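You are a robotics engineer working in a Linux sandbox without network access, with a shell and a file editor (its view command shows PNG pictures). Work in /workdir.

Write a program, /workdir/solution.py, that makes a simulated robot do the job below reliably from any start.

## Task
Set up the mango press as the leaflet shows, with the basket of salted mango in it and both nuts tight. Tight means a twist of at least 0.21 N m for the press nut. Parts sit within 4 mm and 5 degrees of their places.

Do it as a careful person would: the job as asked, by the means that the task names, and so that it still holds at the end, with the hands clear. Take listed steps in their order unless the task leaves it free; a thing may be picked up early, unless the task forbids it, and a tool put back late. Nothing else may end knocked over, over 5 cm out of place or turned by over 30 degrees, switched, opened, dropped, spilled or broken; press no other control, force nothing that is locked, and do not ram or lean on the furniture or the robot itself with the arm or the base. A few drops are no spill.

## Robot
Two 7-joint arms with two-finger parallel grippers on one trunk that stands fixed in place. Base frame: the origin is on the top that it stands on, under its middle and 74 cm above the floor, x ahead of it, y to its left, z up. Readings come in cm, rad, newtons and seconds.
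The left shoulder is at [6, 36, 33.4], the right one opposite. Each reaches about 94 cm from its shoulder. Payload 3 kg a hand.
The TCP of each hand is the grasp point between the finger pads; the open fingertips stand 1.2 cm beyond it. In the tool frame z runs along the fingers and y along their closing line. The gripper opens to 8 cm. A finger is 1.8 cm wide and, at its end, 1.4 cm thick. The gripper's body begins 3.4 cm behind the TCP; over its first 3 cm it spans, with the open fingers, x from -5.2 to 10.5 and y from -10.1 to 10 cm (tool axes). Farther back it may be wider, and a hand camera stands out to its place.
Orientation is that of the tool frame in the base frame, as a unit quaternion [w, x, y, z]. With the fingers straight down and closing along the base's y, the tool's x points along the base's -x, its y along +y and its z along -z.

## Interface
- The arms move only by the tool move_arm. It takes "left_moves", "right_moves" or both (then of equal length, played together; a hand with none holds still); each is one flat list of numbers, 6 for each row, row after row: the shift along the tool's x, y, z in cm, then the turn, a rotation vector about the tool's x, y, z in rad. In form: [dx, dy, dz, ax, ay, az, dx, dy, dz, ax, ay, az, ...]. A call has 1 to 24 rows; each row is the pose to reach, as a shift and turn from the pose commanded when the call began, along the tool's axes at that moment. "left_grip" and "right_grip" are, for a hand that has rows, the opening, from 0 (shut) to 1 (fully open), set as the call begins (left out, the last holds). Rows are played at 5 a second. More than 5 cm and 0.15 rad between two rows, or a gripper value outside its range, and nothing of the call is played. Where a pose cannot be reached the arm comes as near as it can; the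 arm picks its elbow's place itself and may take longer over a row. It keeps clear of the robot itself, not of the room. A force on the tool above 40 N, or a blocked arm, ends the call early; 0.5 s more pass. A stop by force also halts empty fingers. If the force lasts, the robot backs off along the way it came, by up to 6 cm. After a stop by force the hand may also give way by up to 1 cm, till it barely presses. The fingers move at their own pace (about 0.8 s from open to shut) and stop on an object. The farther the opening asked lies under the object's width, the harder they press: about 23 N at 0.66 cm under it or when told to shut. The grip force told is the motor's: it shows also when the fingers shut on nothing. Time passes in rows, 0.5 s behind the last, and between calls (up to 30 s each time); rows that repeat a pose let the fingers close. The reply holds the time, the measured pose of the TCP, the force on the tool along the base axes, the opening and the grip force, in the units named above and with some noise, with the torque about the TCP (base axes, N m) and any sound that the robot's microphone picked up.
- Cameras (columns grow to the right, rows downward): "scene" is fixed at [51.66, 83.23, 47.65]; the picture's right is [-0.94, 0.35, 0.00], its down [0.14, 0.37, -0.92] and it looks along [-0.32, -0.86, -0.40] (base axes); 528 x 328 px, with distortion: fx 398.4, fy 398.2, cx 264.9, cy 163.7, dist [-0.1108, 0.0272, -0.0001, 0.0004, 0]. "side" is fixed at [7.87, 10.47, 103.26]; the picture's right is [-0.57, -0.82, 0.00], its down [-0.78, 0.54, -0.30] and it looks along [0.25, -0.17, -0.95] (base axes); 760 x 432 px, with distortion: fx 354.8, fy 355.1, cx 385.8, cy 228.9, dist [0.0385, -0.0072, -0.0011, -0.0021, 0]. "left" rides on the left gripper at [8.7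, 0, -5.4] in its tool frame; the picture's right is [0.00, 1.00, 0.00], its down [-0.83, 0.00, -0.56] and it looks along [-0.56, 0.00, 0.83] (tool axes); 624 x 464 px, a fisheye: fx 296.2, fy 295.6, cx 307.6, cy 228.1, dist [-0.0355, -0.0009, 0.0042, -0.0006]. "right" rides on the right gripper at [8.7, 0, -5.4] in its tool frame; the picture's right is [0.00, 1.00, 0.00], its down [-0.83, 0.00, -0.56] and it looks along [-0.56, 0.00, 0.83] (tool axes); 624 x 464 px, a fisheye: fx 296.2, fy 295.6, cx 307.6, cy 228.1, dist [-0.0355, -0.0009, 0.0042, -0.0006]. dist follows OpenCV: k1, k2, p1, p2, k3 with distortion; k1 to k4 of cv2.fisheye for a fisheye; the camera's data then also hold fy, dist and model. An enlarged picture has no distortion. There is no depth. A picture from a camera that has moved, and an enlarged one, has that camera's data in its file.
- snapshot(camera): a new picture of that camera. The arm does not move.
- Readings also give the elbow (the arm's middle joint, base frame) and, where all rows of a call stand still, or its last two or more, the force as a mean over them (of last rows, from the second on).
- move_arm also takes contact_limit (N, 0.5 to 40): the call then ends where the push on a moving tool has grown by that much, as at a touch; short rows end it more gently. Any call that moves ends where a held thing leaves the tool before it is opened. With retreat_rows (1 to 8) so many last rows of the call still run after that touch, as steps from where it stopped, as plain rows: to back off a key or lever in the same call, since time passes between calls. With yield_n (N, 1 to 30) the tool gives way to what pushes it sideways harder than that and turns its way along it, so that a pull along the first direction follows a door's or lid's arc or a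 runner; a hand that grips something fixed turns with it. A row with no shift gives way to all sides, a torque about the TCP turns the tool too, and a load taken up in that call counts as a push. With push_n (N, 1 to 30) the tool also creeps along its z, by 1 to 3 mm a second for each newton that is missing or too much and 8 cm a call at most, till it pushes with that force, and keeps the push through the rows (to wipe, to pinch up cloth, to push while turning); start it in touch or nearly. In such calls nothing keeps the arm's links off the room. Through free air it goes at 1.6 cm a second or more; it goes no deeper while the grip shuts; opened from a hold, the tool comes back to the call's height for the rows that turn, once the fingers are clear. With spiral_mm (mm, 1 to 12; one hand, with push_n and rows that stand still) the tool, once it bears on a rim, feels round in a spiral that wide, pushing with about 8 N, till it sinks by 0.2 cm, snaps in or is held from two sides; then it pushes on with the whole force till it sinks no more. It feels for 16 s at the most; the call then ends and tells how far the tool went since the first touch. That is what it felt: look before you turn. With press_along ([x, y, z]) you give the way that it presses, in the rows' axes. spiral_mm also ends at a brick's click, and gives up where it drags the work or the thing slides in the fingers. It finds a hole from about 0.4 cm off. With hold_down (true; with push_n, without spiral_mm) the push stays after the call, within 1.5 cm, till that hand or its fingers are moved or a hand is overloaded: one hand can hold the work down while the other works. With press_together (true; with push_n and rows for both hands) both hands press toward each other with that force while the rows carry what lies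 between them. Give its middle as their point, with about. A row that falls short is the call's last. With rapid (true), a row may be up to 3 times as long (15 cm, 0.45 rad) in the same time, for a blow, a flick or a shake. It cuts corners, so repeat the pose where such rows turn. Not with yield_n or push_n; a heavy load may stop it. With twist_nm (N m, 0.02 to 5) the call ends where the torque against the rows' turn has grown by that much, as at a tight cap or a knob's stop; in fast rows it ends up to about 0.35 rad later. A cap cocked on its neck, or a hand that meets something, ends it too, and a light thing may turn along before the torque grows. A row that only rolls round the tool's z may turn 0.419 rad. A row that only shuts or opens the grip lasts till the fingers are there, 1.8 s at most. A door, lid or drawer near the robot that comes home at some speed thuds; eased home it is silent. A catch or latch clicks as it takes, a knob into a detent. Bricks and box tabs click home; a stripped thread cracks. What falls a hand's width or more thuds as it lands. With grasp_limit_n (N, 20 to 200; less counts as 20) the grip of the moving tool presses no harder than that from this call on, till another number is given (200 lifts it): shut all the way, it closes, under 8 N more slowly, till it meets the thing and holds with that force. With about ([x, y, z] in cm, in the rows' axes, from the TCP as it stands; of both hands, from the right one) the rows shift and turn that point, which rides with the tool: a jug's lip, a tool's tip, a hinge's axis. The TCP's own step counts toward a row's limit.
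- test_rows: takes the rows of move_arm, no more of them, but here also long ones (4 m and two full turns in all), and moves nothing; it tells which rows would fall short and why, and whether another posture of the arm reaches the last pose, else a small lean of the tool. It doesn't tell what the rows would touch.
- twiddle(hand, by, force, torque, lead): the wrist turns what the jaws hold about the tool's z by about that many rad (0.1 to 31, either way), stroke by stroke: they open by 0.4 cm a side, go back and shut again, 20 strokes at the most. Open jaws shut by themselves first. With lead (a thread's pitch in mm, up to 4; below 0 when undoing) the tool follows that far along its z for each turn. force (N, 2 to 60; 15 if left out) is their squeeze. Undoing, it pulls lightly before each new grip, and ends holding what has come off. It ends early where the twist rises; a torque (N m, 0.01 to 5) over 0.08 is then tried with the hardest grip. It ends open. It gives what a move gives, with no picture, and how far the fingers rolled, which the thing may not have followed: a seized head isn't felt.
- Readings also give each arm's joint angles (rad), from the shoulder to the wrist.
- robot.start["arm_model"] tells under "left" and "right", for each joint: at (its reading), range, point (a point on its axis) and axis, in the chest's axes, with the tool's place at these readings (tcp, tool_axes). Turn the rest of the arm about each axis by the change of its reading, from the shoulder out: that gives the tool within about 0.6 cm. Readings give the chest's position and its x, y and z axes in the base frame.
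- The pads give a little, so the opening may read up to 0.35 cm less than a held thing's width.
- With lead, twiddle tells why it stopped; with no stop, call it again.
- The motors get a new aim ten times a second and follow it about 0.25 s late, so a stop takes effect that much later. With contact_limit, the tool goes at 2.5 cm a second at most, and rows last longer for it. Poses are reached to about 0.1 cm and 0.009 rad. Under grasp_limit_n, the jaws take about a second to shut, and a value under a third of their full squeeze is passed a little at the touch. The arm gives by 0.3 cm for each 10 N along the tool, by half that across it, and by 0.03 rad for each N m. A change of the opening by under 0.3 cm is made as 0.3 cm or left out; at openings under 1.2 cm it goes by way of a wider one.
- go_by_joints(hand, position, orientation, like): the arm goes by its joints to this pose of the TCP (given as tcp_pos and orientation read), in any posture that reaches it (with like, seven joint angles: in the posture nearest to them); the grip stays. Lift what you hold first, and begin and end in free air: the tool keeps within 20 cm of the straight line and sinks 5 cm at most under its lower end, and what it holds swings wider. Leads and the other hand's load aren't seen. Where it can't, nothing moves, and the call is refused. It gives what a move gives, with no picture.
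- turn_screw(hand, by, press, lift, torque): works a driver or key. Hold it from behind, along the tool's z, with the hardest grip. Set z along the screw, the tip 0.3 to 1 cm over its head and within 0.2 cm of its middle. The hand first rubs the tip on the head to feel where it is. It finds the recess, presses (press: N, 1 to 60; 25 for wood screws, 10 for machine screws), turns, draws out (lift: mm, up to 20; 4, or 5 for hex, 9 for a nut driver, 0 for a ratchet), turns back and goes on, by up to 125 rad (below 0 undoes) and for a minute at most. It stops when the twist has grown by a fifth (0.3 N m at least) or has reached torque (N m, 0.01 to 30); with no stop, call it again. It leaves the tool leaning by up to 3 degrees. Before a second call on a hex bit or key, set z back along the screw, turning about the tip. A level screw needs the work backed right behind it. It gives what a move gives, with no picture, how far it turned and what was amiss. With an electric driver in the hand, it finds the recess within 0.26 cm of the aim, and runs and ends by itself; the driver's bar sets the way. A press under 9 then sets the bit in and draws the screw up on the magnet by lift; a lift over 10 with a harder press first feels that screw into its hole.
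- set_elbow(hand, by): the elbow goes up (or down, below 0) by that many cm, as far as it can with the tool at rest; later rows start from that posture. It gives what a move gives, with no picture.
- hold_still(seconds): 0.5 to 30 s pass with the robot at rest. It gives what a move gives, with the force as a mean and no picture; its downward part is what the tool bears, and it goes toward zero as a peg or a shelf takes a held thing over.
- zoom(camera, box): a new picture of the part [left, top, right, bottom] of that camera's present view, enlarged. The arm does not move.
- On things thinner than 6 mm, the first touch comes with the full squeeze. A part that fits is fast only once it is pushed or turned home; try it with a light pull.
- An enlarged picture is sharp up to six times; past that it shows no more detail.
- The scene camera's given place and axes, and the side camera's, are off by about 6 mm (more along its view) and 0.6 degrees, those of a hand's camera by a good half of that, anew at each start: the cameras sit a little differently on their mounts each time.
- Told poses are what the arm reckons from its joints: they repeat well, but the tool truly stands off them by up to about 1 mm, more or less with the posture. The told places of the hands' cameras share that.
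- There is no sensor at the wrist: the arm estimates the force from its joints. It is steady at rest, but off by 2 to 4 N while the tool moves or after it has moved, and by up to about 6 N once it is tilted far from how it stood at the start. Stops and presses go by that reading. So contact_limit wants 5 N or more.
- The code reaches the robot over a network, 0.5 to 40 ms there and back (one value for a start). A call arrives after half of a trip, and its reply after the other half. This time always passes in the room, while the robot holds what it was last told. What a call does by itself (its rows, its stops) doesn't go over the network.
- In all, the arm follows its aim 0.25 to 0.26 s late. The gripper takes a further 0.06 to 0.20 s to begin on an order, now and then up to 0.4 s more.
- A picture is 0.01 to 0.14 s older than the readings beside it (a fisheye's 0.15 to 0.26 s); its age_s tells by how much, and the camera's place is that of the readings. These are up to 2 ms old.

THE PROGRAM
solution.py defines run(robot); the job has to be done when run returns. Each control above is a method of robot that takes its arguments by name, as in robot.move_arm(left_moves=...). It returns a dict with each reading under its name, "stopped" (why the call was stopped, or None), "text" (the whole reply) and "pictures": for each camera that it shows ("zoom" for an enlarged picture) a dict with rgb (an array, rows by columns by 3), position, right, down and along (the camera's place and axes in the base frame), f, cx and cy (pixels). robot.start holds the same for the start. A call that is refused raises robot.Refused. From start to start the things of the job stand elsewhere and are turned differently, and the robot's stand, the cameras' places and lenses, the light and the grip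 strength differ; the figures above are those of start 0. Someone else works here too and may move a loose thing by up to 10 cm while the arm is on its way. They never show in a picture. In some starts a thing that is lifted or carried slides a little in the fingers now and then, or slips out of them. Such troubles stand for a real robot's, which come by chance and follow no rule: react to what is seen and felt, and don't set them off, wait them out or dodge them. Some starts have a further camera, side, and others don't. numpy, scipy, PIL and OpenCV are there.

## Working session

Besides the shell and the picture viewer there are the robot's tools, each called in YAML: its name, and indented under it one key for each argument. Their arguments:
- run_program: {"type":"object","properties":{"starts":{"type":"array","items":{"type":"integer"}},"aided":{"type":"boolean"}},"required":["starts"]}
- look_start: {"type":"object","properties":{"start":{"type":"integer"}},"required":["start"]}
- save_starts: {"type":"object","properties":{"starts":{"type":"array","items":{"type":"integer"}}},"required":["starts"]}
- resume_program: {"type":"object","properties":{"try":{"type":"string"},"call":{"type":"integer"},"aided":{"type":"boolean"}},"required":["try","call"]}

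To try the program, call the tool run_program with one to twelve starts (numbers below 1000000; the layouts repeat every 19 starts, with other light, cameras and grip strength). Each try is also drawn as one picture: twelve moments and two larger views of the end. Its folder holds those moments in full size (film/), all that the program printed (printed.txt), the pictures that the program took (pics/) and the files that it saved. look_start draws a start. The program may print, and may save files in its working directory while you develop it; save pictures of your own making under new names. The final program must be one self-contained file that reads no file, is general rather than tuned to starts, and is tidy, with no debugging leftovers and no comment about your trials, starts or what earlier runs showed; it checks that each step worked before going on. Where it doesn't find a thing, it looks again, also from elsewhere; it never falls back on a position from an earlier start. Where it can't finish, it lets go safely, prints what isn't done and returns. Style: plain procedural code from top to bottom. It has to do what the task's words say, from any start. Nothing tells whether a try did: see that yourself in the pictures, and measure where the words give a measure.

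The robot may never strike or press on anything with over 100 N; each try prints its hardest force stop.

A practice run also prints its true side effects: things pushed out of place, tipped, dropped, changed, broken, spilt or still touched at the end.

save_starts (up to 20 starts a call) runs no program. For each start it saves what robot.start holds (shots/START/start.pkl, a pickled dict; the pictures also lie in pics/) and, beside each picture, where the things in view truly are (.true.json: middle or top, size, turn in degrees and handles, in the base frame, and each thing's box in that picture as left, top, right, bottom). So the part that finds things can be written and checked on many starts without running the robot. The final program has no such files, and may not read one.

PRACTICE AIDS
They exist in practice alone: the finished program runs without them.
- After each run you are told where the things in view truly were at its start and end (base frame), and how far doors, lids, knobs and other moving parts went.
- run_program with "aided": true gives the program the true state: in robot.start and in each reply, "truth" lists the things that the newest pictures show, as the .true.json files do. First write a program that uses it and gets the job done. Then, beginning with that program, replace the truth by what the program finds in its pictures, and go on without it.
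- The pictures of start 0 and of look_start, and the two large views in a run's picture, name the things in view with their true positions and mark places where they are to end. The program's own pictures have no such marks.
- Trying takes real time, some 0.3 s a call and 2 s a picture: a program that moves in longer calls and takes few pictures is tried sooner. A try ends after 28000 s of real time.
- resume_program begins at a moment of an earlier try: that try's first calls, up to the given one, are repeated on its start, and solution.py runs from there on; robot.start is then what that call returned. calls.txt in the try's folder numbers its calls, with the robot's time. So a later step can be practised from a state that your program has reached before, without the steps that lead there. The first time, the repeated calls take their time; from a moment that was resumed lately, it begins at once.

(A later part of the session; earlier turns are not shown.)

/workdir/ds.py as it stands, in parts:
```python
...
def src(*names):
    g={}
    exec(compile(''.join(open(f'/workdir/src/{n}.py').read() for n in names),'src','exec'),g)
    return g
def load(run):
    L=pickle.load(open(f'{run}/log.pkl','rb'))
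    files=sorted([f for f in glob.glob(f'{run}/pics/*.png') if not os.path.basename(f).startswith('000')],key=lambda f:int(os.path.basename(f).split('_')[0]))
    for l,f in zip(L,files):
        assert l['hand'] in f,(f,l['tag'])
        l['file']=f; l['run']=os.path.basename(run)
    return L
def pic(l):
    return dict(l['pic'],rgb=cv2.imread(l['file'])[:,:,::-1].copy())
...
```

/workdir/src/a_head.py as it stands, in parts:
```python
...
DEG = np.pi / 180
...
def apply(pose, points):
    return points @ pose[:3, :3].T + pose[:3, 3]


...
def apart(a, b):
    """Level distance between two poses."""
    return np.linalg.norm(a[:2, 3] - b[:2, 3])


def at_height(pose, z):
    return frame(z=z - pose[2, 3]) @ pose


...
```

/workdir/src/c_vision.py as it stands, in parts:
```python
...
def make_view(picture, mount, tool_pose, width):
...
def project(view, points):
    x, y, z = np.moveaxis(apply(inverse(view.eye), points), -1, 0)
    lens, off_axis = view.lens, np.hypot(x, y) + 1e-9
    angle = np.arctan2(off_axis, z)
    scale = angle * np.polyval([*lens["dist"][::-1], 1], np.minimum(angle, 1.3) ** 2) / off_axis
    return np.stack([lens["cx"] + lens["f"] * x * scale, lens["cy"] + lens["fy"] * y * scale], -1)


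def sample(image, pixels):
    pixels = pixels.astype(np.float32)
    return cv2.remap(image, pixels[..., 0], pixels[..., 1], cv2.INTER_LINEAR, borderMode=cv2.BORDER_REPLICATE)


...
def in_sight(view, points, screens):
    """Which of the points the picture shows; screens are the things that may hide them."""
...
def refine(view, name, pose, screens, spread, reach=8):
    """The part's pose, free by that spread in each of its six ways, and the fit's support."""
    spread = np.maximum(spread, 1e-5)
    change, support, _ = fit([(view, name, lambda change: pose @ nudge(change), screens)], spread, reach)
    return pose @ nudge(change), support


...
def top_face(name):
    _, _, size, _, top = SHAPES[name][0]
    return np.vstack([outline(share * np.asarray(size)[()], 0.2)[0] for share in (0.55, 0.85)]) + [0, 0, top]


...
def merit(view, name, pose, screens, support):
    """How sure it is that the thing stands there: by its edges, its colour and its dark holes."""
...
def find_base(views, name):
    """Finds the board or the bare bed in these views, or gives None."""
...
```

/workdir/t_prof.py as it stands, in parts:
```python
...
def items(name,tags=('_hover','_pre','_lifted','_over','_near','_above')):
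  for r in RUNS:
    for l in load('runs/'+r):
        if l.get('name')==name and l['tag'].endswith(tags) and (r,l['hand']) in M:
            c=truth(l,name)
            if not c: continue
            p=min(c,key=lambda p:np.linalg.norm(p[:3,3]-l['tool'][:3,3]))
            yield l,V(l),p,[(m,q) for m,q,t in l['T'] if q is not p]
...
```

```bash
cd /workdir && cat src/b_arm.py
```

```text
# ---------------------------------------------------------------- moving the arms

def call(job, control, **arguments):
    reply = getattr(job.robot, control)(**arguments)
    if "left_tcp_pos" in reply:
        job.readings = reply
    return reply


def tool(job, hand):
    w, x, y, z = job.readings[hand + "_orientation"]
    pose = frame(*job.readings[hand + "_tcp_pos"])
    pose[:3, :3] = Rotation.from_quat([x, y, z, w]).as_matrix()
    return pose


def opening(job, hand):
    return job.readings[hand + "_opening"]


def azimuth(hand, pose):
    x, y = pose[:2, 3] - SHOULDER[hand][:2]
    return np.arctan2(y, x)


def wrist_turn(hand, pose):
    """How far the last joint stands from the middle of its range at this pose."""
    return wrap(yaw_of(pose @ FLIP) - azimuth(hand, pose) + SIDE[hand] * 45 * DEG)


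def upright_joints(hand, pose):
    """The joint angles that reach this pose with the elbow straight up."""
    out = np.linalg.norm(pose[:2, 3] - SHOULDER[hand][:2]) - 8.8
    up = pose[2, 3] + WRIST - SHOULDER[hand][2]
    span = np.hypot(out, up)
    lean = np.arctan2(out, up) - np.arccos(np.clip((span ** 2 - 476) / (65.4 * span), -1, 1))
    bend = np.arccos(np.clip((span ** 2 - 2614) / 2570, -1, 1))
    shoulder, elbow = lean - 0.255, bend + 0.467
    return [-SIDE[hand] * azimuth(hand, pose), shoulder, 0.0, elbow, 0.0, np.pi - shoulder - elbow,
            SIDE[hand] * wrist_turn(hand, pose) - 45 * DEG]


def between(hand, start, goal, step, turn_step=0.13):
    """Poses along the straight way, turning the way that the wrist's range allows."""
    spin = (azimuth(hand, goal) + wrist_turn(hand, goal)
            - azimuth(hand, start) - wrist_turn(hand, start))
    lean = turn_of(frame(yaw=-spin) @ goal @ inverse(start))
    shift = goal[:3, 3] - start[:3, 3]
    count = 1 + int(max(np.linalg.norm(shift) / step, (abs(spin) + np.linalg.norm(lean)) / turn_step))
    poses = []
    for t in np.arange(1, count + 1) / count:
        pose = frame(yaw=t * spin) @ nudge(np.r_[0, 0, 0, t * lean]) @ start
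        pose[:3, 3] = start[:3, 3] + t * shift
        poses.append(pose)
    return poses


def rows_for(start, poses):
    rows, last = [], np.zeros(3)
    for pose in poses:
        relative = inverse(start) @ pose
        turn = turn_of(relative)
        if np.linalg.norm(turn - last) > np.pi:
            turn = turn - 2 * np.pi * turn / np.linalg.norm(turn)
        rows += [float(value) for value in (*relative[:3, 3], *turn)]
        last = turn
    return rows


def play(job, hand, poses, **options):
    """Runs through the poses in one call; tells why the arm stopped early, or None."""
    return call(job, "move_arm", **{hand + "_moves": rows_for(tool(job, hand), poses)}, **options)["stopped"]


def move(job, hand, goal, step=3.0, **options):
    """Goes straight to the goal; tells why the arm stopped early, or None."""
    for _ in range(6):
        poses = between(hand, tool(job, hand), goal, step)
        stopped = play(job, hand, poses[:ROWS], **options)
        if stopped:
            return stopped
        if len(poses) <= ROWS:
            break
    return "the arm fell short" if np.linalg.norm(tool(job, hand)[:3, 3] - goal[:3, 3]) > 0.7 else None


def roll(job, hand, angle, step=0.41, **options):
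    """Turns the hand about its own axis; tells why it stopped early, or None."""
    angles = np.linspace(0, angle, 2 + int(abs(angle) / step))[1:]
    rows = [float(value) for each in angles for value in (0, 0, 0, 0, 0, each)]
    return call(job, "move_arm", **{hand + "_moves": rows}, **options)["stopped"]


def unwind(job, hand):
    """Rolls the hand till its last joint is in the middle of its range."""
    return roll(job, hand, SIDE[hand] * (job.readings[hand + "_joint angles"][6] + 45 * DEG))


def settle(job, hand, goal):
    """Takes out what is left of the error after a move."""
    for _ in range(3):
        error = inverse(tool(job, hand)) @ goal
        if np.linalg.norm(error[:3, 3]) < 0.03 and np.linalg.norm(turn_of(error)) < 0.003:
            break
        stopped = move(job, hand, goal, step=0.5)
        if stopped:
            return stopped
    return None


def set_jaws(job, hand, width, force=200):
    """Opens or shuts the fingers where the hand stands, with that force at the most."""
    order = {hand + "_moves": [0.0] * 6, hand + "_grip": float(np.clip(width / 8, 0, 1))}
    call(job, "move_arm", grasp_limit_n=force, **order)


def rise(job, hand, z, step=2.0):
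    here = tool(job, hand)
    return move(job, hand, drawn_back(here, z), step) if here[2, 3] < z - 0.5 else None


def swing_to(job, hand, goal, posture):
    """Goes to the goal by the joints, into the posture nearest to this one."""
    x, y, z, w = Rotation.from_matrix(goal[:3, :3]).as_quat().tolist()
    try:
        return call(job, "go_by_joints", hand=hand, position=goal[:3, 3].tolist(), orientation=[w, x, y, z],
                    like=[float(angle) for angle in posture])["stopped"]
    except job.robot.Refused:
        return "the arm has no way there"


def straighten_elbow(job, hand):
    """An elbow that has swung aside would swing out farther as the arm draws back."""
    way = azimuth(hand, tool(job, hand) @ frame(z=-WRIST))
    x, y, _ = job.readings[hand + "_elbow"] - SHOULDER[hand]
    if abs(y * np.cos(way) - x * np.sin(way)) < (4 if hand == "right" else 10):
        return None
    stopped = rise(job, hand, TRAVEL + 6)
    if not stopped and swing_to(job, hand, tool(job, hand), upright_joints(hand, tool(job, hand))):
        return call(job, "set_elbow", hand=hand, by=20)["stopped"]
    return stopped


def travel(job, hand, goal):
    """Takes the empty hand over the press to a pose in free air, in legs that keep the elbow in check."""
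    stopped = rise(job, hand, TRAVEL)
    for _ in range(8):
        stopped = stopped or straighten_elbow(job, hand)
        poses = between(hand, tool(job, hand), goal, 3.5)
        if stopped or len(poses) <= 8:
            break
        stopped = play(job, hand, poses[:min(len(poses) - 4, 10)])
    return stopped or move(job, hand, goal, 3.5)


def must(stopped, doing):
    if stopped:
        raise Trouble(f"while {doing}: {stopped.split(';')[0]}")


def pointing_down(x, y, z, yaw):
    return frame(x, y, z, yaw) @ FLIP


def aside(hand):
    return pointing_down(58, 26 * SIDE[hand], 39, 0)


def other(hand):
    return "left" if hand == "right" else "right"


# ---------------------------------------------------------------- planning

TRAVEL = 21.0


def carry_height(name):
    return max(TRAVEL, POST_TOP + 2.0 + PARTS[name].grip)


def free_width(name):
    return PARTS[name].width + 2.0


def obstacles(job, but=None):
    """Points on all that the hand has to keep clear of."""
    things = [("bed", job.bed)] + job.loose + [(name, job.bed @ pose) for name, pose in job.built]
    points = [apply(pose, outline(size, 0.5)[0] + [x, y, z])
              for name, pose in things if pose is not but
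              for x, y, size, bottom, top in SHAPES[name] for z in np.arange(top, bottom, -3)]
    if but is not None and but[2, 3] < BOARD_TOP / 2:
        points.append(apply(job.board, outline(SHAPES["board"][0][2], 0.5)[0] + [0, 0, BOARD_TOP]))
    y, z = (grid.ravel() for grid in np.meshgrid(np.arange(-36.0, 37), np.arange(0.0, 27)))
    leaflet = apply(job.board, np.stack([12.8 + 0.53 * z, y, z], -1))
    mast = [outline(size, 0.5)[0] + [0, 0, z] for size, z in ((5.8, 6), ((7.8, 2.4), 12), (2.0, 20), (2.0, 30))]
    return np.vstack(points + mast + [leaflet])


def clearance(hand, pose, width, points):
    """The least gap between those points and the hand and wrist at this pose."""
    in_hand = apply(inverse(pose), points)
    in_arm = apply(frame(yaw=azimuth(hand, pose) - yaw_of(pose @ FLIP)), in_hand)
    in_finger = np.where([False, True, False], np.abs(in_hand) - width / 2, in_hand)
    # Each piece: its range in x and in y, a rounding, and how far it reaches along z.
    pieces = [
        (in_finger, (-0.9, 0.9), (-1.0, 1.4), 0, 1.2),
        (in_finger, (-1.2, 1.2), (-1.0, 2.8), 0, -0.6),
        (in_hand, (-2.6, 2.6), (-10.2, 10.2), 0, -3.4),
        (in_hand, (0.0, 10.6), (-1.7, 1.7), 0, -3.4),
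        (in_hand, (-5.3, 0.0), (-1.7, 1.7), 0, -4.5),
        (in_hand, (0.0, 0.0), (0.0, 4.2), 5.0, -9.0),
        (in_arm, (0.0, 10.0), (-3.0, 3.0), 5.5, -15.0),
    ]
    gaps = []
    for local, (x0, x1), (y0, y1), rounding, low in pieces:
        beyond = np.maximum(np.maximum([x0, y0] - local[:, :2], local[:, :2] - [x1, y1]), 0)
        gaps.append(np.maximum(np.linalg.norm(beyond, axis=1) - rounding, local[:, 2] - low).min())
    return min(gaps)


def clears_wall(job, hand, pose):
    """Neither the right elbow nor the wrist may come near the wall beside the table."""
    lean = 32.7 * np.sin(upright_joints(hand, pose)[1] + 0.255)
    elbow, wrist = SHOULDER[hand][1] + lean * np.sin(azimuth(hand, pose)), (pose @ frame(z=-WRIST))[1, 3]
    return hand == "left" or min(elbow, wrist) > job.board[1, 3] - 48.5


def in_reach(job, hand, waypoints):
    start = last = tool(job, hand)
    if last[2, 3] < TRAVEL - 0.5:
        waypoints = [drawn_back(last, TRAVEL)] + waypoints
    poses = []
    for pose in waypoints:
        if abs(wrist_turn(hand, pose)) > 155 * DEG:
            return False
        if not all(clears_wall(job, hand, on_way) for on_way in between(hand, last, pose, 5.0, 9.0)):
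            return False
        poses += between(hand, last, pose, 99.0, 1.5)
        last = pose
    try:
        reply = call(job, "test_rows", **{hand + "_moves": rows_for(start, poses)})
    except job.robot.Refused:
        return False
    return "fall short" not in reply["text"]


def awkwardness(hand, pose, width, points):
    """A cost for working at this pose; infinite where the hand has no room."""
    room = clearance(hand, pose, width, points)
    if room < 0.4:
        return np.inf
    distance = np.linalg.norm((pose @ frame(z=-WRIST))[:2, 3] - SHOULDER[hand][:2])
    return (4 / min(room, 3.0) + (wrist_turn(hand, pose) / (100 * DEG)) ** 2
            + max(0, 36 - distance, distance - 66) / 3 + 10 * (distance < 32))


def carries(job, name, place, seat):
    """The ways to take a part to its seat: the hand, its hold, and its yaw at both ends."""
    part, width, points = PARTS[name], free_width(name), obstacles(job, but=place)
    for hand, (x, y), lean in product(HANDS, part.offsets, part.leans):
        grip = part.grip + 1.2 * (np.cos(lean * DEG) - 1) + 0.9 * abs(np.sin(lean * DEG))
        hold = pitch(lean * DEG) @ frame(x, y, grip) @ FLIP
        seats = [frame(*seat[:3, 3], yaw * DEG) for yaw in part.yaws]
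        rests = [job.bed @ turned @ inverse(hold) for turned in seats]
        rest_costs = [awkwardness(hand, rest, width, points[points[:, 2] > rest[2, 3]]) for rest in rests]
        for yaw in np.arange(0, 360, part.yaw_step) * DEG:
            grasp = place @ frame(yaw=yaw) @ inverse(hold)
            cost = awkwardness(hand, grasp, width, points) + x ** 2 / 12 + abs(lean) / 5
            for turned, rest, rest_cost in zip(seats, rests, rest_costs):
                swing = abs(wrap(yaw_of(turned) - yaw - yaw_of(place))) * (3 if name == "bar" else 0.2)
                yield Record(cost=cost + rest_cost + swing, hand=hand, hold=hold, grasp=grasp, rest=rest, seat=turned)


def rightings(job, name, place):
    """The ways to stand up a part that lies on its side: the hand takes it leaning one way and leans over."""
    _, _, _, bottom, top = SHAPES[name][0]
    middle, points = frame(z=0.25) @ place @ frame(z=(bottom + top) / 2), obstacles(job, but=place)
    for hand, (yaw, *leans) in product(HANDS, RIGHTINGS[name]):
        grasp, rest = (middle @ pitch((lean - 90) * DEG) @ pointing_down(0, 0, 0, yaw * DEG) for lean in leans)
        cost = sum(awkwardness(hand, pose, free_width(name), points) for pose in (grasp, rest))
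        yield Record(cost=cost, hand=hand, grasp=grasp, rest=rest)


def choose(job, name, ways):
    """The handiest of those ways that an arm can follow."""
    ways, height = [way for way in ways if way.cost < np.inf], carry_height(name)
    for way in ways:
        way.name = name
        way.cost += (way.hand != job.hand) / 2
        way.cost += 10 * sum(way.hand == by and np.abs(pose - way.grasp).max() < 0.5 for by, pose in job.barred)
    ways.sort(key=lambda way: way.cost)
    for hand in dict.fromkeys(way.hand for way in ways):
        take_turn(job, hand)
        failed = []
        for way in ways:
            if way.hand != hand or any(pose is way.grasp or pose is way.rest for pose in failed):
                continue
            above = drawn_back(way.grasp, height)
            if not in_reach(job, hand, [above, way.grasp]):
                failed.append(way.grasp)
            elif not in_reach(job, hand, [above, at_height(way.rest, height), way.rest]):
                failed.append(way.rest)
            else:
                return way
    job.loose = []
    raise Trouble(f"neither hand can get at the {name}")


def take_turn(job, hand):
    """Makes this the working hand; the other one waits aside."""
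    idle = other(hand)
    if np.linalg.norm(tool(job, idle)[:3, 3] - aside(idle)[:3, 3]) > 1:
        must(travel(job, idle, aside(idle)), f"taking the {idle} arm aside")
    job.hand = hand


def go_to(job, options):
    """Takes the first hand that can follow its waypoints to the first of them, and names it."""
    for hand, waypoints in options:
        take_turn(job, hand)
        if in_reach(job, hand, waypoints) and not travel(job, hand, waypoints[0]):
            return hand
    return None
```

```bash
cd /workdir && cat src/d_job.py; cat src/z_dev.py
```

```text
# ---------------------------------------------------------------- finding the way about

def survey(job, inward=0):
    """Both hands look along the board, each from its own end."""
    for hand in (job.hand, other(job.hand)):
        vantage = pointing_down(44, (27 - inward) * SIDE[hand], 34, -90 * DEG * SIDE[hand])
        must(travel(job, hand, vantage), "going to look at the board")
    return [look(job, hand) for hand in HANDS]


def tune_camera(job, hand, first_view):
    """Looks at the bed from three more sides and learns how this hand's camera sits."""
    views = [first_view]
    for yaw, z, ahead in ((30, 22, 1), (-60, 30, -2), (-150, 22, 1)):
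        vantage = job.bed @ pointing_down(0, 0, z - BOARD_TOP, yaw * DEG * SIDE[hand]) @ frame(ahead)
        if go_to(job, [(hand, [vantage])]):
            views.append(look(job, hand))
    mount, bed, board, support = calibrate(views, job.bed, job.board)
    if len(views) < 3 or support < 0.55:
        return False
    job.mount[hand], job.bed, job.board = job.mount[hand] @ mount, bed, board
    first_view.eye = first_view.eye @ mount
    return True


def get_bearings(job):
    """Finds the board and the bed and tunes both cameras. Gives two views of the board."""
    for hand in HANDS:
        must(rise(job, hand, 34, 3.0), "raising the hands")
    for inward in (0, 7, -5):
        views = survey(job, inward)
        board, bed = find_base(views, "board"), find_base(views, "bed")
        if board is not None and bed is not None:
            job.board, job.bed = board, bed
            if tune_camera(job, "right", views[1]) and tune_camera(job, "left", views[0]):
                return views
    raise Trouble("the press bed was not found")


def overlaps(name, pose, things):
    """Whether a part at this pose would take up room that one of those things has."""
    feet, sky = apply(pose, top_face(name)) * [1, 1, 0], frame(*pose[:2, 3], 1000)
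    return any(behind(feet, sky, SHAPES[kind], there, 0).mean() > (0.05 if kind == name else 0.25)
               for kind, there in things)


def take_stock(job, views):
    """Lists the loose parts that these views show. Tells whether all of them showed well."""
    job.loose, complete = [], True
    for name in ("basket", "plate", "bar", "dish", "block", "nut"):
        wanted = (2 if name == "nut" else 1) - sum(name == built for built, _ in job.built)
        hits = [hit for view in views if wanted for hit in find(job, view, name, standing(job) + job.loose)]
        for pose, sure in sorted(hits, key=lambda hit: -hit[1]):
            if wanted and sure > SURE and not overlaps(name, pose, job.loose):
                job.loose.append((name, pose))
                wanted -= 1
                complete &= sure > SURE + 0.08
        complete &= not wanted
    return complete


def search(job, views):
    """Takes stock, and looks from further places as long as a part is missing."""
    for x, y, yaw in ((2, -17, 0), (2, 17, 0), (0, -8, -90), (0, 8, 90)):
        if take_stock(job, views):
            return
        vantage = job.board @ pointing_down(x, y, 30, yaw * DEG)
        hands = sorted(HANDS, key=lambda hand: awkwardness(hand, vantage, 8, obstacles(job)))
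        hand = go_to(job, [(hand, [vantage]) for hand in hands])
        if hand:
            views = views + [look(job, hand)]
    take_stock(job, views)


def place_of(job, name):
    if all(name != loose for loose, _ in job.loose):
        search(job, survey(job))
    for loose, pose in job.loose:
        if name == loose:
            return pose
    raise Trouble(f"the {name} was not found")


# ---------------------------------------------------------------- picking up

def aim_grasp(job, plan):
    """Looks at the part from where the hand is and lays the grasp on it."""
    name, place = plan.name, place_of(job, plan.name)
    view = look(job, plan.hand)
    job.loose = [thing for thing in job.loose if thing[1] is not place]
    screens = standing(job) + job.loose
    pose, sure = locate(job, view, name, place, screens, 0.25)
    for elsewhere, surer in find(job, view, name, screens):
        if surer > sure + 0.1 and not overlaps(name, elsewhere, job.loose):
            pose, sure = elsewhere, surer
    if sure < SURE:
        raise Trouble(f"the {name} is no longer where it was")
    if np.dot(pose[:, 0], place[:, 0]) < 0:
        pose = pose @ frame(yaw=np.pi)
    job.loose.insert(0, (name, pose))
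    if apart(pose, place) > 0.7 or np.linalg.norm(turn_of(pose @ inverse(place))) > 5 * DEG:
        raise Trouble(f"the {name} has been moved")
    plan.grasp = pose @ inverse(place) @ plan.grasp


def go_down(job, plan, goal):
    stopped = move(job, plan.hand, goal, 0.5, contact_limit=9) or settle(job, plan.hand, goal)
    if stopped:
        job.barred.append((plan.hand, plan.grasp))
        job.loose = []
    must(stopped, f"reaching for the {plan.name}")


def grips(job, hand, name):
    width = PARTS[name].width
    return max(0.04, width - 0.5) < opening(job, hand) < width + 0.4


def pick_up(job, name, seat):
    part, place = PARTS[name], place_of(job, name)
    plan = choose(job, name, rightings(job, name, place) if on_its_side(place) else carries(job, name, place, seat))
    hand = plan.hand
    stopped = travel(job, hand, drawn_back(plan.grasp, carry_height(name)))
    if stopped:
        job.barred.append((hand, plan.grasp))
    must(stopped, f"going to the {name}")
    set_jaws(job, hand, free_width(name))
    aim_grasp(job, plan)
    go_down(job, plan, plan.grasp @ frame(z=part.grip - part.height - 2.5))
    aim_grasp(job, plan)
    go_down(job, plan, plan.grasp)
    job.carried, job.lifted, plan.place = plan, name, job.loose.pop(0)[1]
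    set_jaws(job, hand, 0)
    if not grips(job, hand, name):
        raise Trouble(f"the fingers did not close on the {name}")
    if on_its_side(place):
        stand_up(job, plan)
        raise Trouble(f"the {name} lay on its side")
    must(rise(job, hand, carry_height(name), 1.5), f"lifting the {name}")
    if name == "nut" and is_upturned(look(job, hand), plan.hold):
        turn_over(job, plan)
        raise Trouble("the nut lay upside down")
    return plan


def stand_up(job, plan):
    """Lifts a lying part a little and turns it till it will drop onto its foot when let go."""
    for pose in (plan.grasp, plan.rest):
        must(move(job, plan.hand, drawn_back(pose, pose[2, 3] + 2), 0.5), f"standing the {plan.name} up")
    plan.grasp, plan.place = plan.rest, frame(*plan.rest[:2, 3], BOARD_TOP)


def free_spot(job, hand, hold):
    """A plan to stand the held nut on a clear part of the board."""
    points = obstacles(job)
    places = [job.board @ frame(x, y * SIDE[hand], BOARD_TOP, yaw * DEG)
              for x, y, yaw in product((-3, 3), (19, 24), (-45, 0, 45))]
    place = min(places, key=lambda place: awkwardness(hand, place @ inverse(hold), free_width("nut"), points))
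    return Record(name="nut", hand=hand, hold=hold, place=place, grasp=place @ inverse(hold))


def turn_over(job, plan):
    """Passes an upturned nut to the other hand, which takes it from the far side.

    The hands meet level and face to face over the press, with their fingers crosswise.
    """
    giver, taker, width = plan.hand, other(plan.hand), free_width("nut")
    spin, last_joint = {"left": 135 * DEG, "right": -45 * DEG}, {"left": 1.43, "right": -0.14}
    holds = {giver: plan.hold, taker: frame(z=0.3) @ FLIP}
    meets = {hand: nudge([40, 0, 34, -SIDE[hand] * 90 * DEG, 0, 0]) @ frame(yaw=spin[hand]) @ inverse(holds[hand])
             for hand in HANDS}
    waits = {hand: pointing_down(44, 20 * SIDE[hand], 34, 0) for hand in HANDS}
    set_jaws(job, taker, width)
    stopped = rise(job, giver, 30)
    for hand in (giver, taker):
        level = [0.3, -0.3, 0.0, 2.77, 1.7, 1.45, last_joint[hand]]
        stopped = stopped or travel(job, hand, waits[hand]) or swing_to(job, hand, meets[hand] @ frame(z=-9), level)
    for hand in (giver, taker):
        stopped = stopped or move(job, hand, meets[hand], 0.5, contact_limit=9) or settle(job, hand, meets[hand])
    if not stopped:
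        set_jaws(job, taker, 0)
        if grips(job, taker, "nut"):
            job.hand, job.carried = taker, free_spot(job, taker, frame(z=PARTS["nut"].height) @ holds[taker])
        set_jaws(job, other(job.hand), width)
    for hand in (other(job.hand), job.hand):
        if tilt_of(tool(job, hand)) > 45 * DEG:
            move(job, hand, meets[hand] @ frame(z=-9), 1.0)
            swing_to(job, hand, waits[hand], upright_joints(hand, waits[hand]))
    take_turn(job, job.hand)


def put_back(job, plan):
    """Takes the held part back to where it stood, or else straight down till it rests."""
    hand, here, stopped = plan.hand, tool(job, plan.hand), None
    height = max(carry_height(plan.name), here[2, 3])
    if apart(here, drawn_back(plan.grasp, here[2, 3])) > 1:
        stopped = move(job, hand, at_height(here, height), 1.0) or move(job, hand, drawn_back(plan.grasp, height), 2.0)
    if not stopped:
        move(job, hand, plan.grasp, 0.5, contact_limit=8)
    elif "left the tool" not in stopped:
        move(job, hand, at_height(tool(job, hand), plan.grasp[2, 3]), 0.5, contact_limit=8)


def let_go(job):
    """Puts back what the working hand still holds, and takes the hand up."""
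    plan, hand = job.carried, job.hand
    if plan:
        call(job, "hold_still", seconds=1.5)
        if opening(job, hand) > 0.04 and np.linalg.norm((tool(job, hand) - plan.grasp)[:3, 3]) > 0.5:
            put_back(job, plan)
        set_jaws(job, hand, free_width(plan.name))
        job.carried = None
        job.loose.insert(0, (plan.name, plan.place))
    rise(job, hand, TRAVEL)


# ---------------------------------------------------------------- building

def tool_for(job, plan, foot):
    """Where the tool has to be for the held part to stand over its seat with its foot at this height."""
    return frame(z=foot - PARTS[plan.name].seat) @ job.bed @ plan.seat @ inverse(plan.hold)


def line_up(job, plan):
    """Measures the held part and the press in one picture. Tells how far the press has moved."""
    view, before = look(job, plan.hand), job.bed
    plan.hold, support = see_held(view, plan.name, plan.hold)
    if opening(job, plan.hand) < 0.04 or support < SURE:
        raise Trouble(f"the {plan.name} does not lie in the fingers as it should")
    if not track_press(job, view, [(plan.name, view.tool @ plan.hold)]):
        raise Trouble("the press cannot be made out")
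    return apart(job.bed, before)


def is_home(job, plan):
    """Whether the held part has come down to its seat. The press may hide much of it by now."""
    hold, support = see_held(look(job, plan.hand), plan.name, plan.hold)
    if support > 0.45:
        plan.hold = hold
    return (tool(job, plan.hand) @ plan.hold)[2, 3] < PARTS[plan.name].seat + 0.3


def lower_home(job, plan):
    """Carries the part over its seat and lowers it till it rests there."""
    name, hand, part = plan.name, plan.hand, PARTS[plan.name]
    doing, high, low = f"bringing the {name} to the press", carry_height(name) - part.grip, part.entry + 0.8
    # The bar would hide the press from the camera, so it halts beside it for the pictures.
    beside = frame(6.0 if name == "bar" else 0)
    for attempt in range(4):
        must(move(job, hand, at_height(tool(job, hand), carry_height(name)), 1.0), doing)
        must(move(job, hand, beside @ tool_for(job, plan, high), 2.5), doing)
        line_up(job, plan)
        must(move(job, hand, beside @ tool_for(job, plan, high), 1.0), doing)
        if (move(job, hand, beside @ tool_for(job, plan, low), 0.5, contact_limit=9) or line_up(job, plan) > 0.5
                or move(job, hand, tool_for(job, plan, low), 0.5, contact_limit=9)):
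            continue
        must(settle(job, hand, tool_for(job, plan, part.entry + 0.4)), doing)
        move(job, hand, tool_for(job, plan, part.seat - 0.35), 0.2, contact_limit=8)
        if is_home(job, plan):
            return
        if attempt:
            down = [float(value) for value in -tool(job, hand)[2, :3]]
            call(job, "move_arm", **{hand + "_moves": [0.0] * 12}, push_n=7, spiral_mm=3, press_along=down)
            if is_home(job, plan):
                return
    raise Trouble(f"the {name} did not go into its place")


def set_down(job, plan):
    lower_home(job, plan)
    set_jaws(job, plan.hand, PARTS[plan.name].width + 1.2)
    job.carried = None
    must(rise(job, plan.hand, max(TRAVEL, tool(job, plan.hand)[2, 3] + 5)), f"leaving the {plan.name}")


def sits_well(job, name, seat):
    """Whether the part shows on its seat, from where the hand is or else from two other sides."""
    if shows_seated(job, look(job, job.hand), name, seat):
        return True
    for yaw in (50, -50):
        vantage = pointing_down(*(job.bed @ seat)[:2, 3], TRAVEL + 3, yaw * DEG)
        hand = go_to(job, [(hand, [vantage]) for hand in (job.hand, other(job.hand))])
        if hand and shows_seated(job, look(job, hand), name, seat):
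            return True
    return False


def reach_nut(job, hand, grip):
    must(move(job, hand, grip, 0.4, contact_limit=8) or settle(job, hand, grip), "reaching for the nut on its post")


def release_nut(job, hand):
    set_jaws(job, hand, free_width("nut"))
    must(unwind(job, hand), "turning the open hand back")


def run_down(job, hand, grip, angle):
    """Turns the nut on by that angle. Tells whether the twist rose to that of a tight nut."""
    reach_nut(job, hand, grip)
    stopped = call(job, "twiddle", hand=hand, by=angle, lead=PITCH_MM, torque=TIGHT_NM)["stopped"] or ""
    release_nut(job, hand)
    if "hold nothing" in stopped:
        raise Trouble("the nut has come off its post")
    return "twist" in stopped


def stroke(job, hand, grip, angle, step, **options):
    """Turns the nut with one grip; tells why the hand stopped early, or None."""
    reach_nut(job, hand, grip)
    set_jaws(job, hand, 0, force=30)
    stopped = roll(job, hand, angle, step, **options)
    release_nut(job, hand)
    return stopped


def feels_tight(job, hand, grip):
    return "torque" in (stroke(job, hand, grip, 0.8, 0.1, twist_nm=TIGHT_NM) or "")


def snug_up(job, hand, grip):
    """Adds a margin with quick strokes, which pass on more twist than slow ones before the pads slip."""
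    for yaw in np.arange(6) * -0.17:
        must(stroke(job, hand, grip @ frame(yaw=yaw), 2.0, 0.41), "snugging the nut up")


def tighten(job, start):
    """Screws the nut down from the top of its post till it is felt tight. Gives its pose there."""
    seat = at_height(start, NUT_SEAT - BOARD_TOP)

    def grip(hand, z=NUT_SEAT + 1.9):
        axis = job.bed @ seat
        return pointing_down(*axis[:2, 3], z, azimuth(hand, axis) - SIDE[hand] * 60 * DEG)

    hand = go_to(job, [(hand, [grip(hand, TRAVEL), grip(hand)]) for hand in (job.hand, other(job.hand))])
    if not hand:
        raise Trouble("neither hand can get at the nut on its post")
    set_jaws(job, hand, free_width("nut"))
    track_press(job, look(job, hand), [("nut", job.bed @ start)])
    must(settle(job, hand, grip(hand, TRAVEL)), "reaching for the nut on its post")
    for _ in range(2):
        run_down(job, hand, grip(hand), 17.5)
    felt_tight = any(run_down(job, hand, grip(hand), 7.0) or feels_tight(job, hand, grip(hand) @ frame(yaw=-0.1 * count))
                     for count in range(8))
    if felt_tight:
        snug_up(job, hand, grip(hand))
    must(rise(job, hand, TRAVEL, 1.0), "leaving the nut")
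    if not (felt_tight and sits_well(job, "nut", seat)):
        raise Trouble("the nut did not come down tight")
    return seat


def build(job, name, y):
    """Puts one part on the press, with fresh tries where something goes wrong."""
    seat, brought = frame(0, y, PARTS[name].seat - BOARD_TOP, 90 * DEG), False
    for tries_left in range(15, -1, -1):
        try:
            if not (brought and sits_well(job, name, seat)):
                plan = pick_up(job, name, seat)
                brought = True
                set_down(job, plan)
                if not sits_well(job, name, seat):
                    raise Trouble(f"the {name} does not sit in its place")
            job.built.append((name, tighten(job, seat) if name == "nut" else seat))
            return
        except (Trouble, job.robot.Refused) as trouble:
            if not tries_left:
                raise
            print(f"Trying the {name} again: {trouble}.")
            let_go(job)


def run(robot):
    job = Record(robot=robot, readings=robot.start, hand="left", mount={hand: np.eye(4) for hand in HANDS},
                 board=None, bed=None, loose=[], built=[], barred=[], carried=None, lifted=None)
    steps = [("dish", 0), ("basket", 0), ("plate", 0), ("block", 0), ("bar", 0), ("nut", POST), ("nut", -POST)]
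    try:
        search(job, get_bearings(job))
        for name, y in steps:
            build(job, name, y)
        print("The mango press is set up, and both nuts are tight.")
    except (Trouble, robot.Refused) as trouble:
        let_go(job)
        print(f"Stopped: {trouble}. Not done: {', '.join(name for name, _ in steps[len(job.built):])}.")
    travel(job, job.hand, aside(job.hand))


# ==== DEV HOOKS
import pickle, time
NAMES={'brine dish':'dish','mango basket':'basket','pressing plate':'plate','pressure block':'block','press bar':'bar','press nut':'nut','press bed':'bed'}
LOG=[]; STATE=Record(job=None,truth=None,worst=0)
def say(*a):
    with open('log.txt','a') as f: print(f"[{STATE.job.readings['time_s']:.0f} p{len(LOG)}]",*a,file=f)
def r2(a): return np.round(a,2).tolist()
_call=call
def call(job,control,**a):
    STATE.job=job
    before=job.readings.get(a.get('hand','')+'_elbow')
    r=_call(job,control,**a)
    if r.get('truth'): STATE.truth=r['truth']
    if 'right_elbow' in r and job.board is not None:
        gap=r['right_elbow'][1]-job.board[1,3]+52
        if gap<4: say('ELBOW gap',round(gap,1),r['right_elbow'],r['right_tcp_pos'])
    if control=='test_rows' and 'fall short' in r['text']: say('  no:',r['text'][:110].replace('\n',' '))
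    if control=='twiddle': say('twiddle',a,r.get('fingers rolled'),r.get('strokes'),r['stopped'],r[a['hand']+'_tcp_pos'],r[a['hand']+'_wrist_force'],r[a['hand']+'_wrist_torque'])
    elif r['stopped']: say('  stop',control,r['stopped'][:110],r.get(job.hand+'_tcp_pos'),r.get(job.hand+'_wrist_force'))
    if a.get(job.hand+'_grip')==0: say('  grip',r[job.hand+'_gripper_force'],r[job.hand+'_opening'])
    if 'spiral_mm' in a or control in('go_by_joints','set_elbow'): say(control,a if 'spiral_mm' in a else (a['hand'],before,r[a['hand']+'_elbow'],r2(r[a['hand']+'_joint angles'])),r['text'][-300:].replace('\n',' ') if 'spiral_mm' in a else '')
    for line in r['text'].split('\n'):
        if line.lower().startswith(('sound','heard')): say('SOUND',line)
    return r
_look=look
def look(job,hand):
    STATE.truth=None; v=_look(job,hand); T=[]
    for t in STATE.truth or []:
        if t['name'] in NAMES:
            n=NAMES[t['name']]; c=t['centre']
            T.append((n,frame(c[0],c[1],c[2]-t['size'][2]/2 if n!='bed' else 0.8,(t['yaw']+(90 if n=='bed' else 0))*DEG),t['tilt']))
    import sys
    LOG.append(dict(tag=sys._getframe(1).f_code.co_name,hand=hand,pic={k:x for k,x in v.lens.items() if k!='rgb'},tool=v.tool,opening=opening(job,hand),T=T,bed=job.bed,board=job.board,built=list(job.built),loose=list(job.loose),mount=job.mount[hand],time=job.readings['time_s'],plan=job.carried and dict(vars(job.carried))))
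    pickle.dump(LOG,open('log.pkl','wb')); v.T=T
    return v
def off(view,name,pose):
    c=[(p,t) for n,p,t in view.T if n==name]
    if not c: return ''
    p,t=min(c,key=lambda a:np.linalg.norm(a[0][:3,3]-pose[:3,3])); return f"err {r2((pose-p)[:3,3])} tilt {t} yaw {yaw_of(p)/DEG:.0f}"
def hook(name,show):
    f=globals()[name]
    def g(*a,**k):
        r=f(*a,**k); show(r,*a,**k); return r
    globals()[name]=g
hook('calibrate',lambda r,*a:say('calib',r2(r[0][:3,3]),r2(r[1][:2,3]),r2(r[2][:2,3]),round(r[3],2)))
hook('take_stock',lambda r,job,views:say('stock',r,[(n,r2(p[:3,3])) for n,p in job.loose]))
hook('choose',lambda c,job,name,ways:say('PLAN',name,c.hand,r2(c.grasp[:3,3]),round(yaw_of(c.grasp@FLIP)/DEG),'->',round(yaw_of(c.rest@FLIP)/DEG),'lean',round(tilt_of(c.grasp)/DEG),'cost',round(c.cost,1),'room',round(clearance(c.hand,c.grasp,free_width(name),obstacles(job,place_of(job,name))),1)))
hook('locate',lambda r,job,view,name,guess,screens,spread:spread==0.25 and say('  locate',name,r2(r[0][:3,3]),round(r[1],2),off(view,name,r[0])))
hook('see_held',lambda r,view,name,hold:say('  held',name,r2(r[0][:3,3]),r2(turn_of(r[0]@inverse(hold))/DEG),'foot',r2((view.tool@r[0])[2,3]),round(r[1],2),'open',LOG[-1]['opening'],off(view,name,view.tool@r[0])))
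hook('fit_press',lambda r,job,view,guess,screens,spread:say('  press',r2(r[0][:3,3]),round(yaw_of(r[0])/DEG,1),round(r[1],2),off(view,'bed',r[0])))
hook('refine',lambda r,view,name,pose,screens,spread,reach=8:spread[3]==0.02 and say('  seated',name,r2((inverse(pose)@r[0])[:3,3]),round(tilt_of(r[0])/DEG,1),round(r[1],2),off(view,name,r[0])))
_let_go=let_go
def let_go(job):
    import sys; say('LET GO',sys.exc_info()[1]); _let_go(job)

import os
if os.path.exists('/workdir/chaos.py'): exec(open('/workdir/chaos.py').read())


def after(name):
    f=globals()[name]
    def g(job,hand,grip,*a):
        r=f(job,hand,grip,*a)
        if STATE.truth is not None and (r or name=='snug_up'):
            v=look(job,hand); say('  after', 'seated nut',off(v,'nut',grip),'bed',[(r2(p[:2,3]),round(yaw_of(p)/DEG)) for n,p,t in v.T if n=='bed'])
        return r
    globals()[name]=g
after('run_down'); after('snug_up'); after('feels_tight')
```

```bash
cd /workdir && cat > t_80.py <<'E'
import sys,ds,numpy as np,cv2,time
g=ds.src('a_head','b_arm','c_vision'); globals().update(g)
L=ds.load('runs/047_start80')
for k in range(0,len(L),2):
    Vs=[make_view(ds.pic(l),np.eye(4),l['tool'],l['opening']) for l in L[k:k+2]]
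    bed=[p for l in L[k:k+2] for n,p,t in l['T'] if n=='bed'][0]
    print([l['tag'] for l in L[k:k+2]],[None if p is None else round(apart(p,bed),1) for p in (find_base(Vs,n) for n in ('board','bed'))])
    for name,pose in (('board',at_height(bed,0)),('bed',bed)):
        for v in Vs:
            p,s=refine(v,name,pose,[],[.7,.7,.03,0,0,.03],14)
            face=apply(p,top_face(name)); sh=in_sight(v,face,[]); px=project(v,face[sh])[None]
            r,g_,b=np.moveaxis(np.log(sample(v.image,px)+8),-1,0)
            print('  ',name,round(s,2),round(merit(v,name,p,[],s),2),'hue',np.percentile(np.arctan2(g_-b,r-g_)/DEG,[10,50,90]).round(),'sat',np.percentile(np.hypot(g_-b,r-g_),[10,50,90]).round(2))
E
python3 t_80.py; cat runs/047_start80/printed.txt; cat t_ov.py t_cal.py t_det.py | head -80
```

```text
['survey', 'survey'] [np.float64(0.1), None]
   board 0.82 0.82 hue [51. 61. 67.] sat [0.07 0.1  0.41]
   board 0.83 0.17 hue [38. 41. 51.] sat [0.22 0.27 0.53]
   bed 0.49 0.49 hue [51. 55. 60.] sat [0.08 0.09 0.11]
   bed 0.54 0.11 hue [37. 39. 40.] sat [0.24 0.26 0.29]
['survey', 'survey'] [np.float64(0.1), None]
   board 0.83 0.83 hue [53. 62. 70.] sat [0.06 0.1  0.43]
   board 0.84 0.31 hue [38. 43. 62.] sat [0.15 0.27 0.55]
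   bed 0.52 0.52 hue [51. 55. 60.] sat [0.08 0.09 0.1 ]
   bed 0.56 0.11 hue [36. 38. 40.] sat [0.22 0.26 0.29]
['survey', 'survey'] [np.float64(0.1), None]
   board 0.8 0.8 hue [51. 62. 68.] sat [0.06 0.1  0.37]
   board 0.8 0.16 hue [36. 41. 51.] sat [0.21 0.26 0.5 ]
   bed 0.51 0.51 hue [51. 55. 59.] sat [0.08 0.09 0.11]
   bed 0.5 0.1 hue [37. 39. 41.] sat [0.24 0.27 0.3 ]
Stopped: the press bed was not found. Not done: dish, basket, plate, block, bar, nut, nut.
from t_cal import *
M=pickle.load(open('mounts.pkl','rb'))
def V(l): return make_view(pic(l),M[l['run'],l['hand']],l['tool'],l['opening'])
if __name__=='__main__':
  ims=[]
  for r in sys.argv[1].split(','):
    for l in load('runs/'+r):
        if any(l['tag'].endswith(t) for t in sys.argv[2].split(',')) and (r,l['hand']) in M:
            v=V(l); n=l['name']; c=truth(l,n)
            if not c: continue
            p=min(c,key=lambda p:np.linalg.norm(p[:3,3]-l['tool'][:3,3]))
            scr=[(m,q) for m,q,t in l['T'] if q is not p]
            q,s=refine(v,n,p,scr,[.1,.1,.05,0,0,.02 if n=='bar' else 0])
            print(r,l['tag'],(q-p)[:3,3],round(s,2))
            pts,_=edges(v,n,q); pts=apply(q,pts); pts=pts[in_sight(v,pts,scr)]
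            ims.append(overlay(v,project(v,pts),520,label=r+l['tag']))
  sheet(ims,3)
from ds import *
import sys,time
globals().update(src('a_head','b_arm','c_vision'))
np.set_printoptions(precision=3,suppress=True,linewidth=200)
RUNS=['013_start1','017_start4','017_start9','017_start13','017_start17']+[f'019_start{i}' for i in range(19,31)]
def truth(l,name): return [p for n,p,t in l['T'] if n==name]
def calib(views,bed,screens,board=True,parts=()):
    # numbers: mount 6, bed 3, board 3, then 3 per view
    m=12+3*len(views)
    def seen(i,v,base,k):
        return lambda t: v.eye@inverse(nudge(t[:6]))@inverse(v.eye)@frame(*t[12+3*i:15+3*i])@base@frame(t[k],t[k+1],0,t[k+2])
    S=[(v,'bed',seen(i,v,bed,6),screens) for i,v in enumerate(views)]
    if board: S+=[(v,'board',seen(i,v,at_height(bed,0),9),screens+[('bed',bed)]) for i,v in enumerate(views)]
    for j,(n,p) in enumerate(parts):
        S+=[(v,n,seen(i,v,p,m+3*j),[s for s in screens if s[1] is not p]+[('bed',bed)]) for i,v in enumerate(views)]
    return fit(S,[.25,.25,.6]+[.006]*3+[.5,.5,.02]*2+[.02]*3*len(views)+[.3,.3,.02]*len(parts),12,False)
if __name__=='__main__':
  M={}
  for r in RUNS:
    L=load('runs/'+r)
    for h in HANDS:
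        S=[l for l in L if l['tag'] in('survey','calib') and l['hand']==h]
        if len(S)<3: continue
        V=[make_view(pic(l),np.eye(4),l['tool'],l['opening']) for l in S]
        bed=truth(S[0],'bed')[0]; scr=[(n,p) for n,p,t in S[0]['T'] if n!='bed']
        for b,pp in ((True,()),):
            t0=time.time(); t,s,n=calib(V,bed,scr,b,pp)
            print(r[4:],h[0],'mount',t[:3],t[3:6]/DEG,'bed',t[6:9],'per view',np.abs(t[12:12+3*len(V)]).max().round(3),round(s,2),n,round(time.time()-t0,1))
        M[r,h]=nudge(t[:6])
  pickle.dump(M,open('mounts.pkl','wb'))
from t_ov import *
for r in RUNS:
  L=load('runs/'+r)
  for h in HANDS:
    S=[l for l in L if l['tag'] in('survey','calib') and l['hand']==h]
    if len(S)<3: continue
    Vs=[make_view(pic(l),np.eye(4),l['tool'],l['opening']) for l in S]; v=Vs[0]; bed=truth(S[0],'bed')[0]
    c=scan(v,'bed',.8,np.arange(-20,21,5)*DEG,(5,60,-55,55),[],3)
    f=[refine(v,'bed',p,[],[.7,.7,.03,0,0,.03],14) for p,s in c]
    p=max(f,key=lambda a:merit(v,'bed',a[0],[],a[1]))[0]
    m,b,bo,s=calibrate(Vs,p)
    d=inverse(M[r,h])@m
    print(r[4:],h[0],round(apart(p,bed),1),d[:3,3],turn_of(d)/DEG,(b-bed)[:2,3],round(s,2))
```

```bash
cd /workdir && cat > t_col2.py <<'E'
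import sys,ds,numpy as np,cv2,time,glob,pickle,os
from multiprocessing import Pool
g=ds.src('a_head','b_arm','c_vision'); globals().update(g)
PAINT={'nut':(.95,1.38),'plate':(2.6,.8),'block':(1.3,4.4),'bar':((6.,.9),1.6),'dish':(3.,.3),'basket':(3.87,7.),'bed':((5.5,9.5),2.6),'board':((11,32),.8)}
def one(run):
    out=[]
    try: L=ds.load(run)
    except Exception as e: return out
    for i,l in enumerate(L):
        if l['tag'] not in('survey','aim_grasp','search','tune_camera'): continue
        if 'mount' not in l: return []
        T=[(n,p) for n,p,t in l['T'] if t<3]
        beds=[p for n,p in T if n=='bed']
        bed=beds[0] if beds else l['bed']
        if bed is None: continue
        mount=[m['mount'] for m in L if m['hand']==l['hand']][-1]
        v=make_view(ds.pic(l),mount,l['tool'],l['opening'])
        board=l['board'] if l['board'] is not None else at_height(bed,0)
        for n,p in T+[('board',board)]:
            if n not in('bed','board') and p[2,3]>1.5: continue
            pts=apply(p,top_face(n)); ok=in_sight(v,pts,[(m,q) for m,q,t in l['T'] if q is not p])
            if ok.sum()<12: continue
            c=np.log(sample(v.image,project(v,pts[ok])[None])[0]+8)
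            ray=v.eye[:3,3]-p[:3,3]
            out.append((os.path.basename(run),l['hand'],i+1,l['tag'],n,np.stack([c[:,0]-c[:,1],c[:,1]-c[:,2],c.mean(1)],1),ray[2]/np.linalg.norm(ray)))
    return out
if __name__=='__main__':
    runs=sorted(r for r in glob.glob('runs/0*') if int(r[5:8])>=20 and os.path.exists(r+'/log.pkl'))
    with Pool(2) as P: R=[x for o in P.map(one,runs) for x in o]
    pickle.dump(R,open('col.pkl','wb')); print(len(R),len({r[0] for r in R}))
E
time python3 t_col2.py
cat > t_col3.py <<'E'
import pickle,numpy as np
R=pickle.load(open('col.pkl','rb'))
W={}
for r,h,i,tag,n,c,up in R:
    if n=='board' and tag=='survey': W.setdefault((r,h),np.median(c,0))
seen=set()
for (r,h),w in W.items():
    if (r[4:],h) in seen: continue
    seen.add((r[4:],h)); print(r[4:],h[0],w.round(2),end=' | ' if h=='left' else '\n')
E
python3 t_col3.py
```

```text
7192 58
start20 l [0.04 0.09 5.18] | start20 r [0.01 0.05 5.51]
start4 l [0.02 0.05 5.4 ] | start4 r [-0.   -0.02  5.47]
start24 l [-0.01 -0.01  5.33] | start24 r [-0.04 -0.    5.55]
start28 l [0.06 0.04 5.4 ] | start28 r [0.02 0.04 5.45]
start31 l [0.   0.06 5.49] | start31 r [-0.    0.04  5.45]
start32 l [-0.01  0.04  5.47] | start32 r [-0.01  0.05  5.42]
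start33 l [0.06 0.11 5.12] | start33 r [-0.02  0.04  5.23]
start34 l [0.07 0.09 5.23] | start34 r [0.06 0.09 5.37]
start35 l [0.03 0.06 5.23] | start35 r [-0.01  0.04  5.24]
start36 l [0.04 0.1  5.38] | start36 r [0.02 0.07 5.45]
start37 l [-0.01  0.05  5.11] | start37 r [0.01 0.05 5.3 ]
start38 l [-0.06  0.04  5.31] | start38 r [0.01 0.06 5.44]
start39 l [0.01 0.04 5.33] | start39 r [0.   0.05 5.39]
start40 l [0.03 0.08 5.1 ] | start40 r [0.04 0.09 5.3 ]
start41 l [0.01 0.09 5.27] | start41 r [0.01 0.08 5.28]
start42 l [-0.    0.05  5.17] | start42 r [0.03 0.05 5.24]
start44 l [0.09 0.09 5.19] | start44 r [0.01 0.06 5.35]
start45 l [0.05 0.04 5.17] | start45 r [0.06 0.06 5.36]
start46 l [-0.04 -0.03  5.28] | start46 r [0.03 0.02 5.36]
start48 l [0.02 0.05 5.4 ] | start48 r [0.04 0.06 5.49]
start49 l [-0.    0.05  5.34] | start49 r [-0.03  0.02  5.35]
start51 l [0.02 0.03 5.44] | start51 r [-0.01  0.01  5.5 ]
start53 l [-0.01  0.03  5.34] | start53 r [0.   0.01 5.44]
start57 l [0.02 0.08 5.19] | start57 r [0.01 0.07 5.24]
start58 l [0.03 0.05 5.47] | start58 r [0.02 0.04 5.49]
start59 l [0.05 0.1  5.34] | start59 r [0.04 0.13 5.34]
start66 l [0.   0.05 5.37] | start66 r [-0.01  0.03  5.54]
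start74 l [0.02 0.08 5.45] | start74 r [0.03 0.06 5.45]
start60 l [0.09 0.08 4.97] | start60 r [0.02 0.05 5.23]
start62 l [-0.01 -0.01  5.23] | start62 r [-0.02  0.    5.31]
start69 l [0.05 0.06 5.05] | start69 r [0.05 0.06 5.29]
start73 l [0.04 0.06 5.29] | start73 r [0.04 0.07 5.23]
start75 l [0.   0.05 5.27] | start75 r [-0.04  0.02  5.53]
start76 l [0.06 0.1  5.37] | start76 r [0.02 0.07 5.41]
start77 l [0.01 0.05 5.46] | start77 r [-0.03  0.    5.45]
start78 l [0.05 0.07 5.23] | start78 r [0.02 0.04 5.22]
start79 l [-0.03  0.05  5.23] | start79 r [-0.03  0.01  5.29]
start80 l [0.04 0.08 5.31] | start80 r [0.19 0.16 5.31]
start81 l [0.02 0.09 5.32] | start81 r [0.03 0.08 5.36]
start82 l [0.03 0.05 5.3 ] | start82 r [0.01 0.03 5.49]
real	0m59.676s
user	1m31.663s
sys	0m6.350s
```

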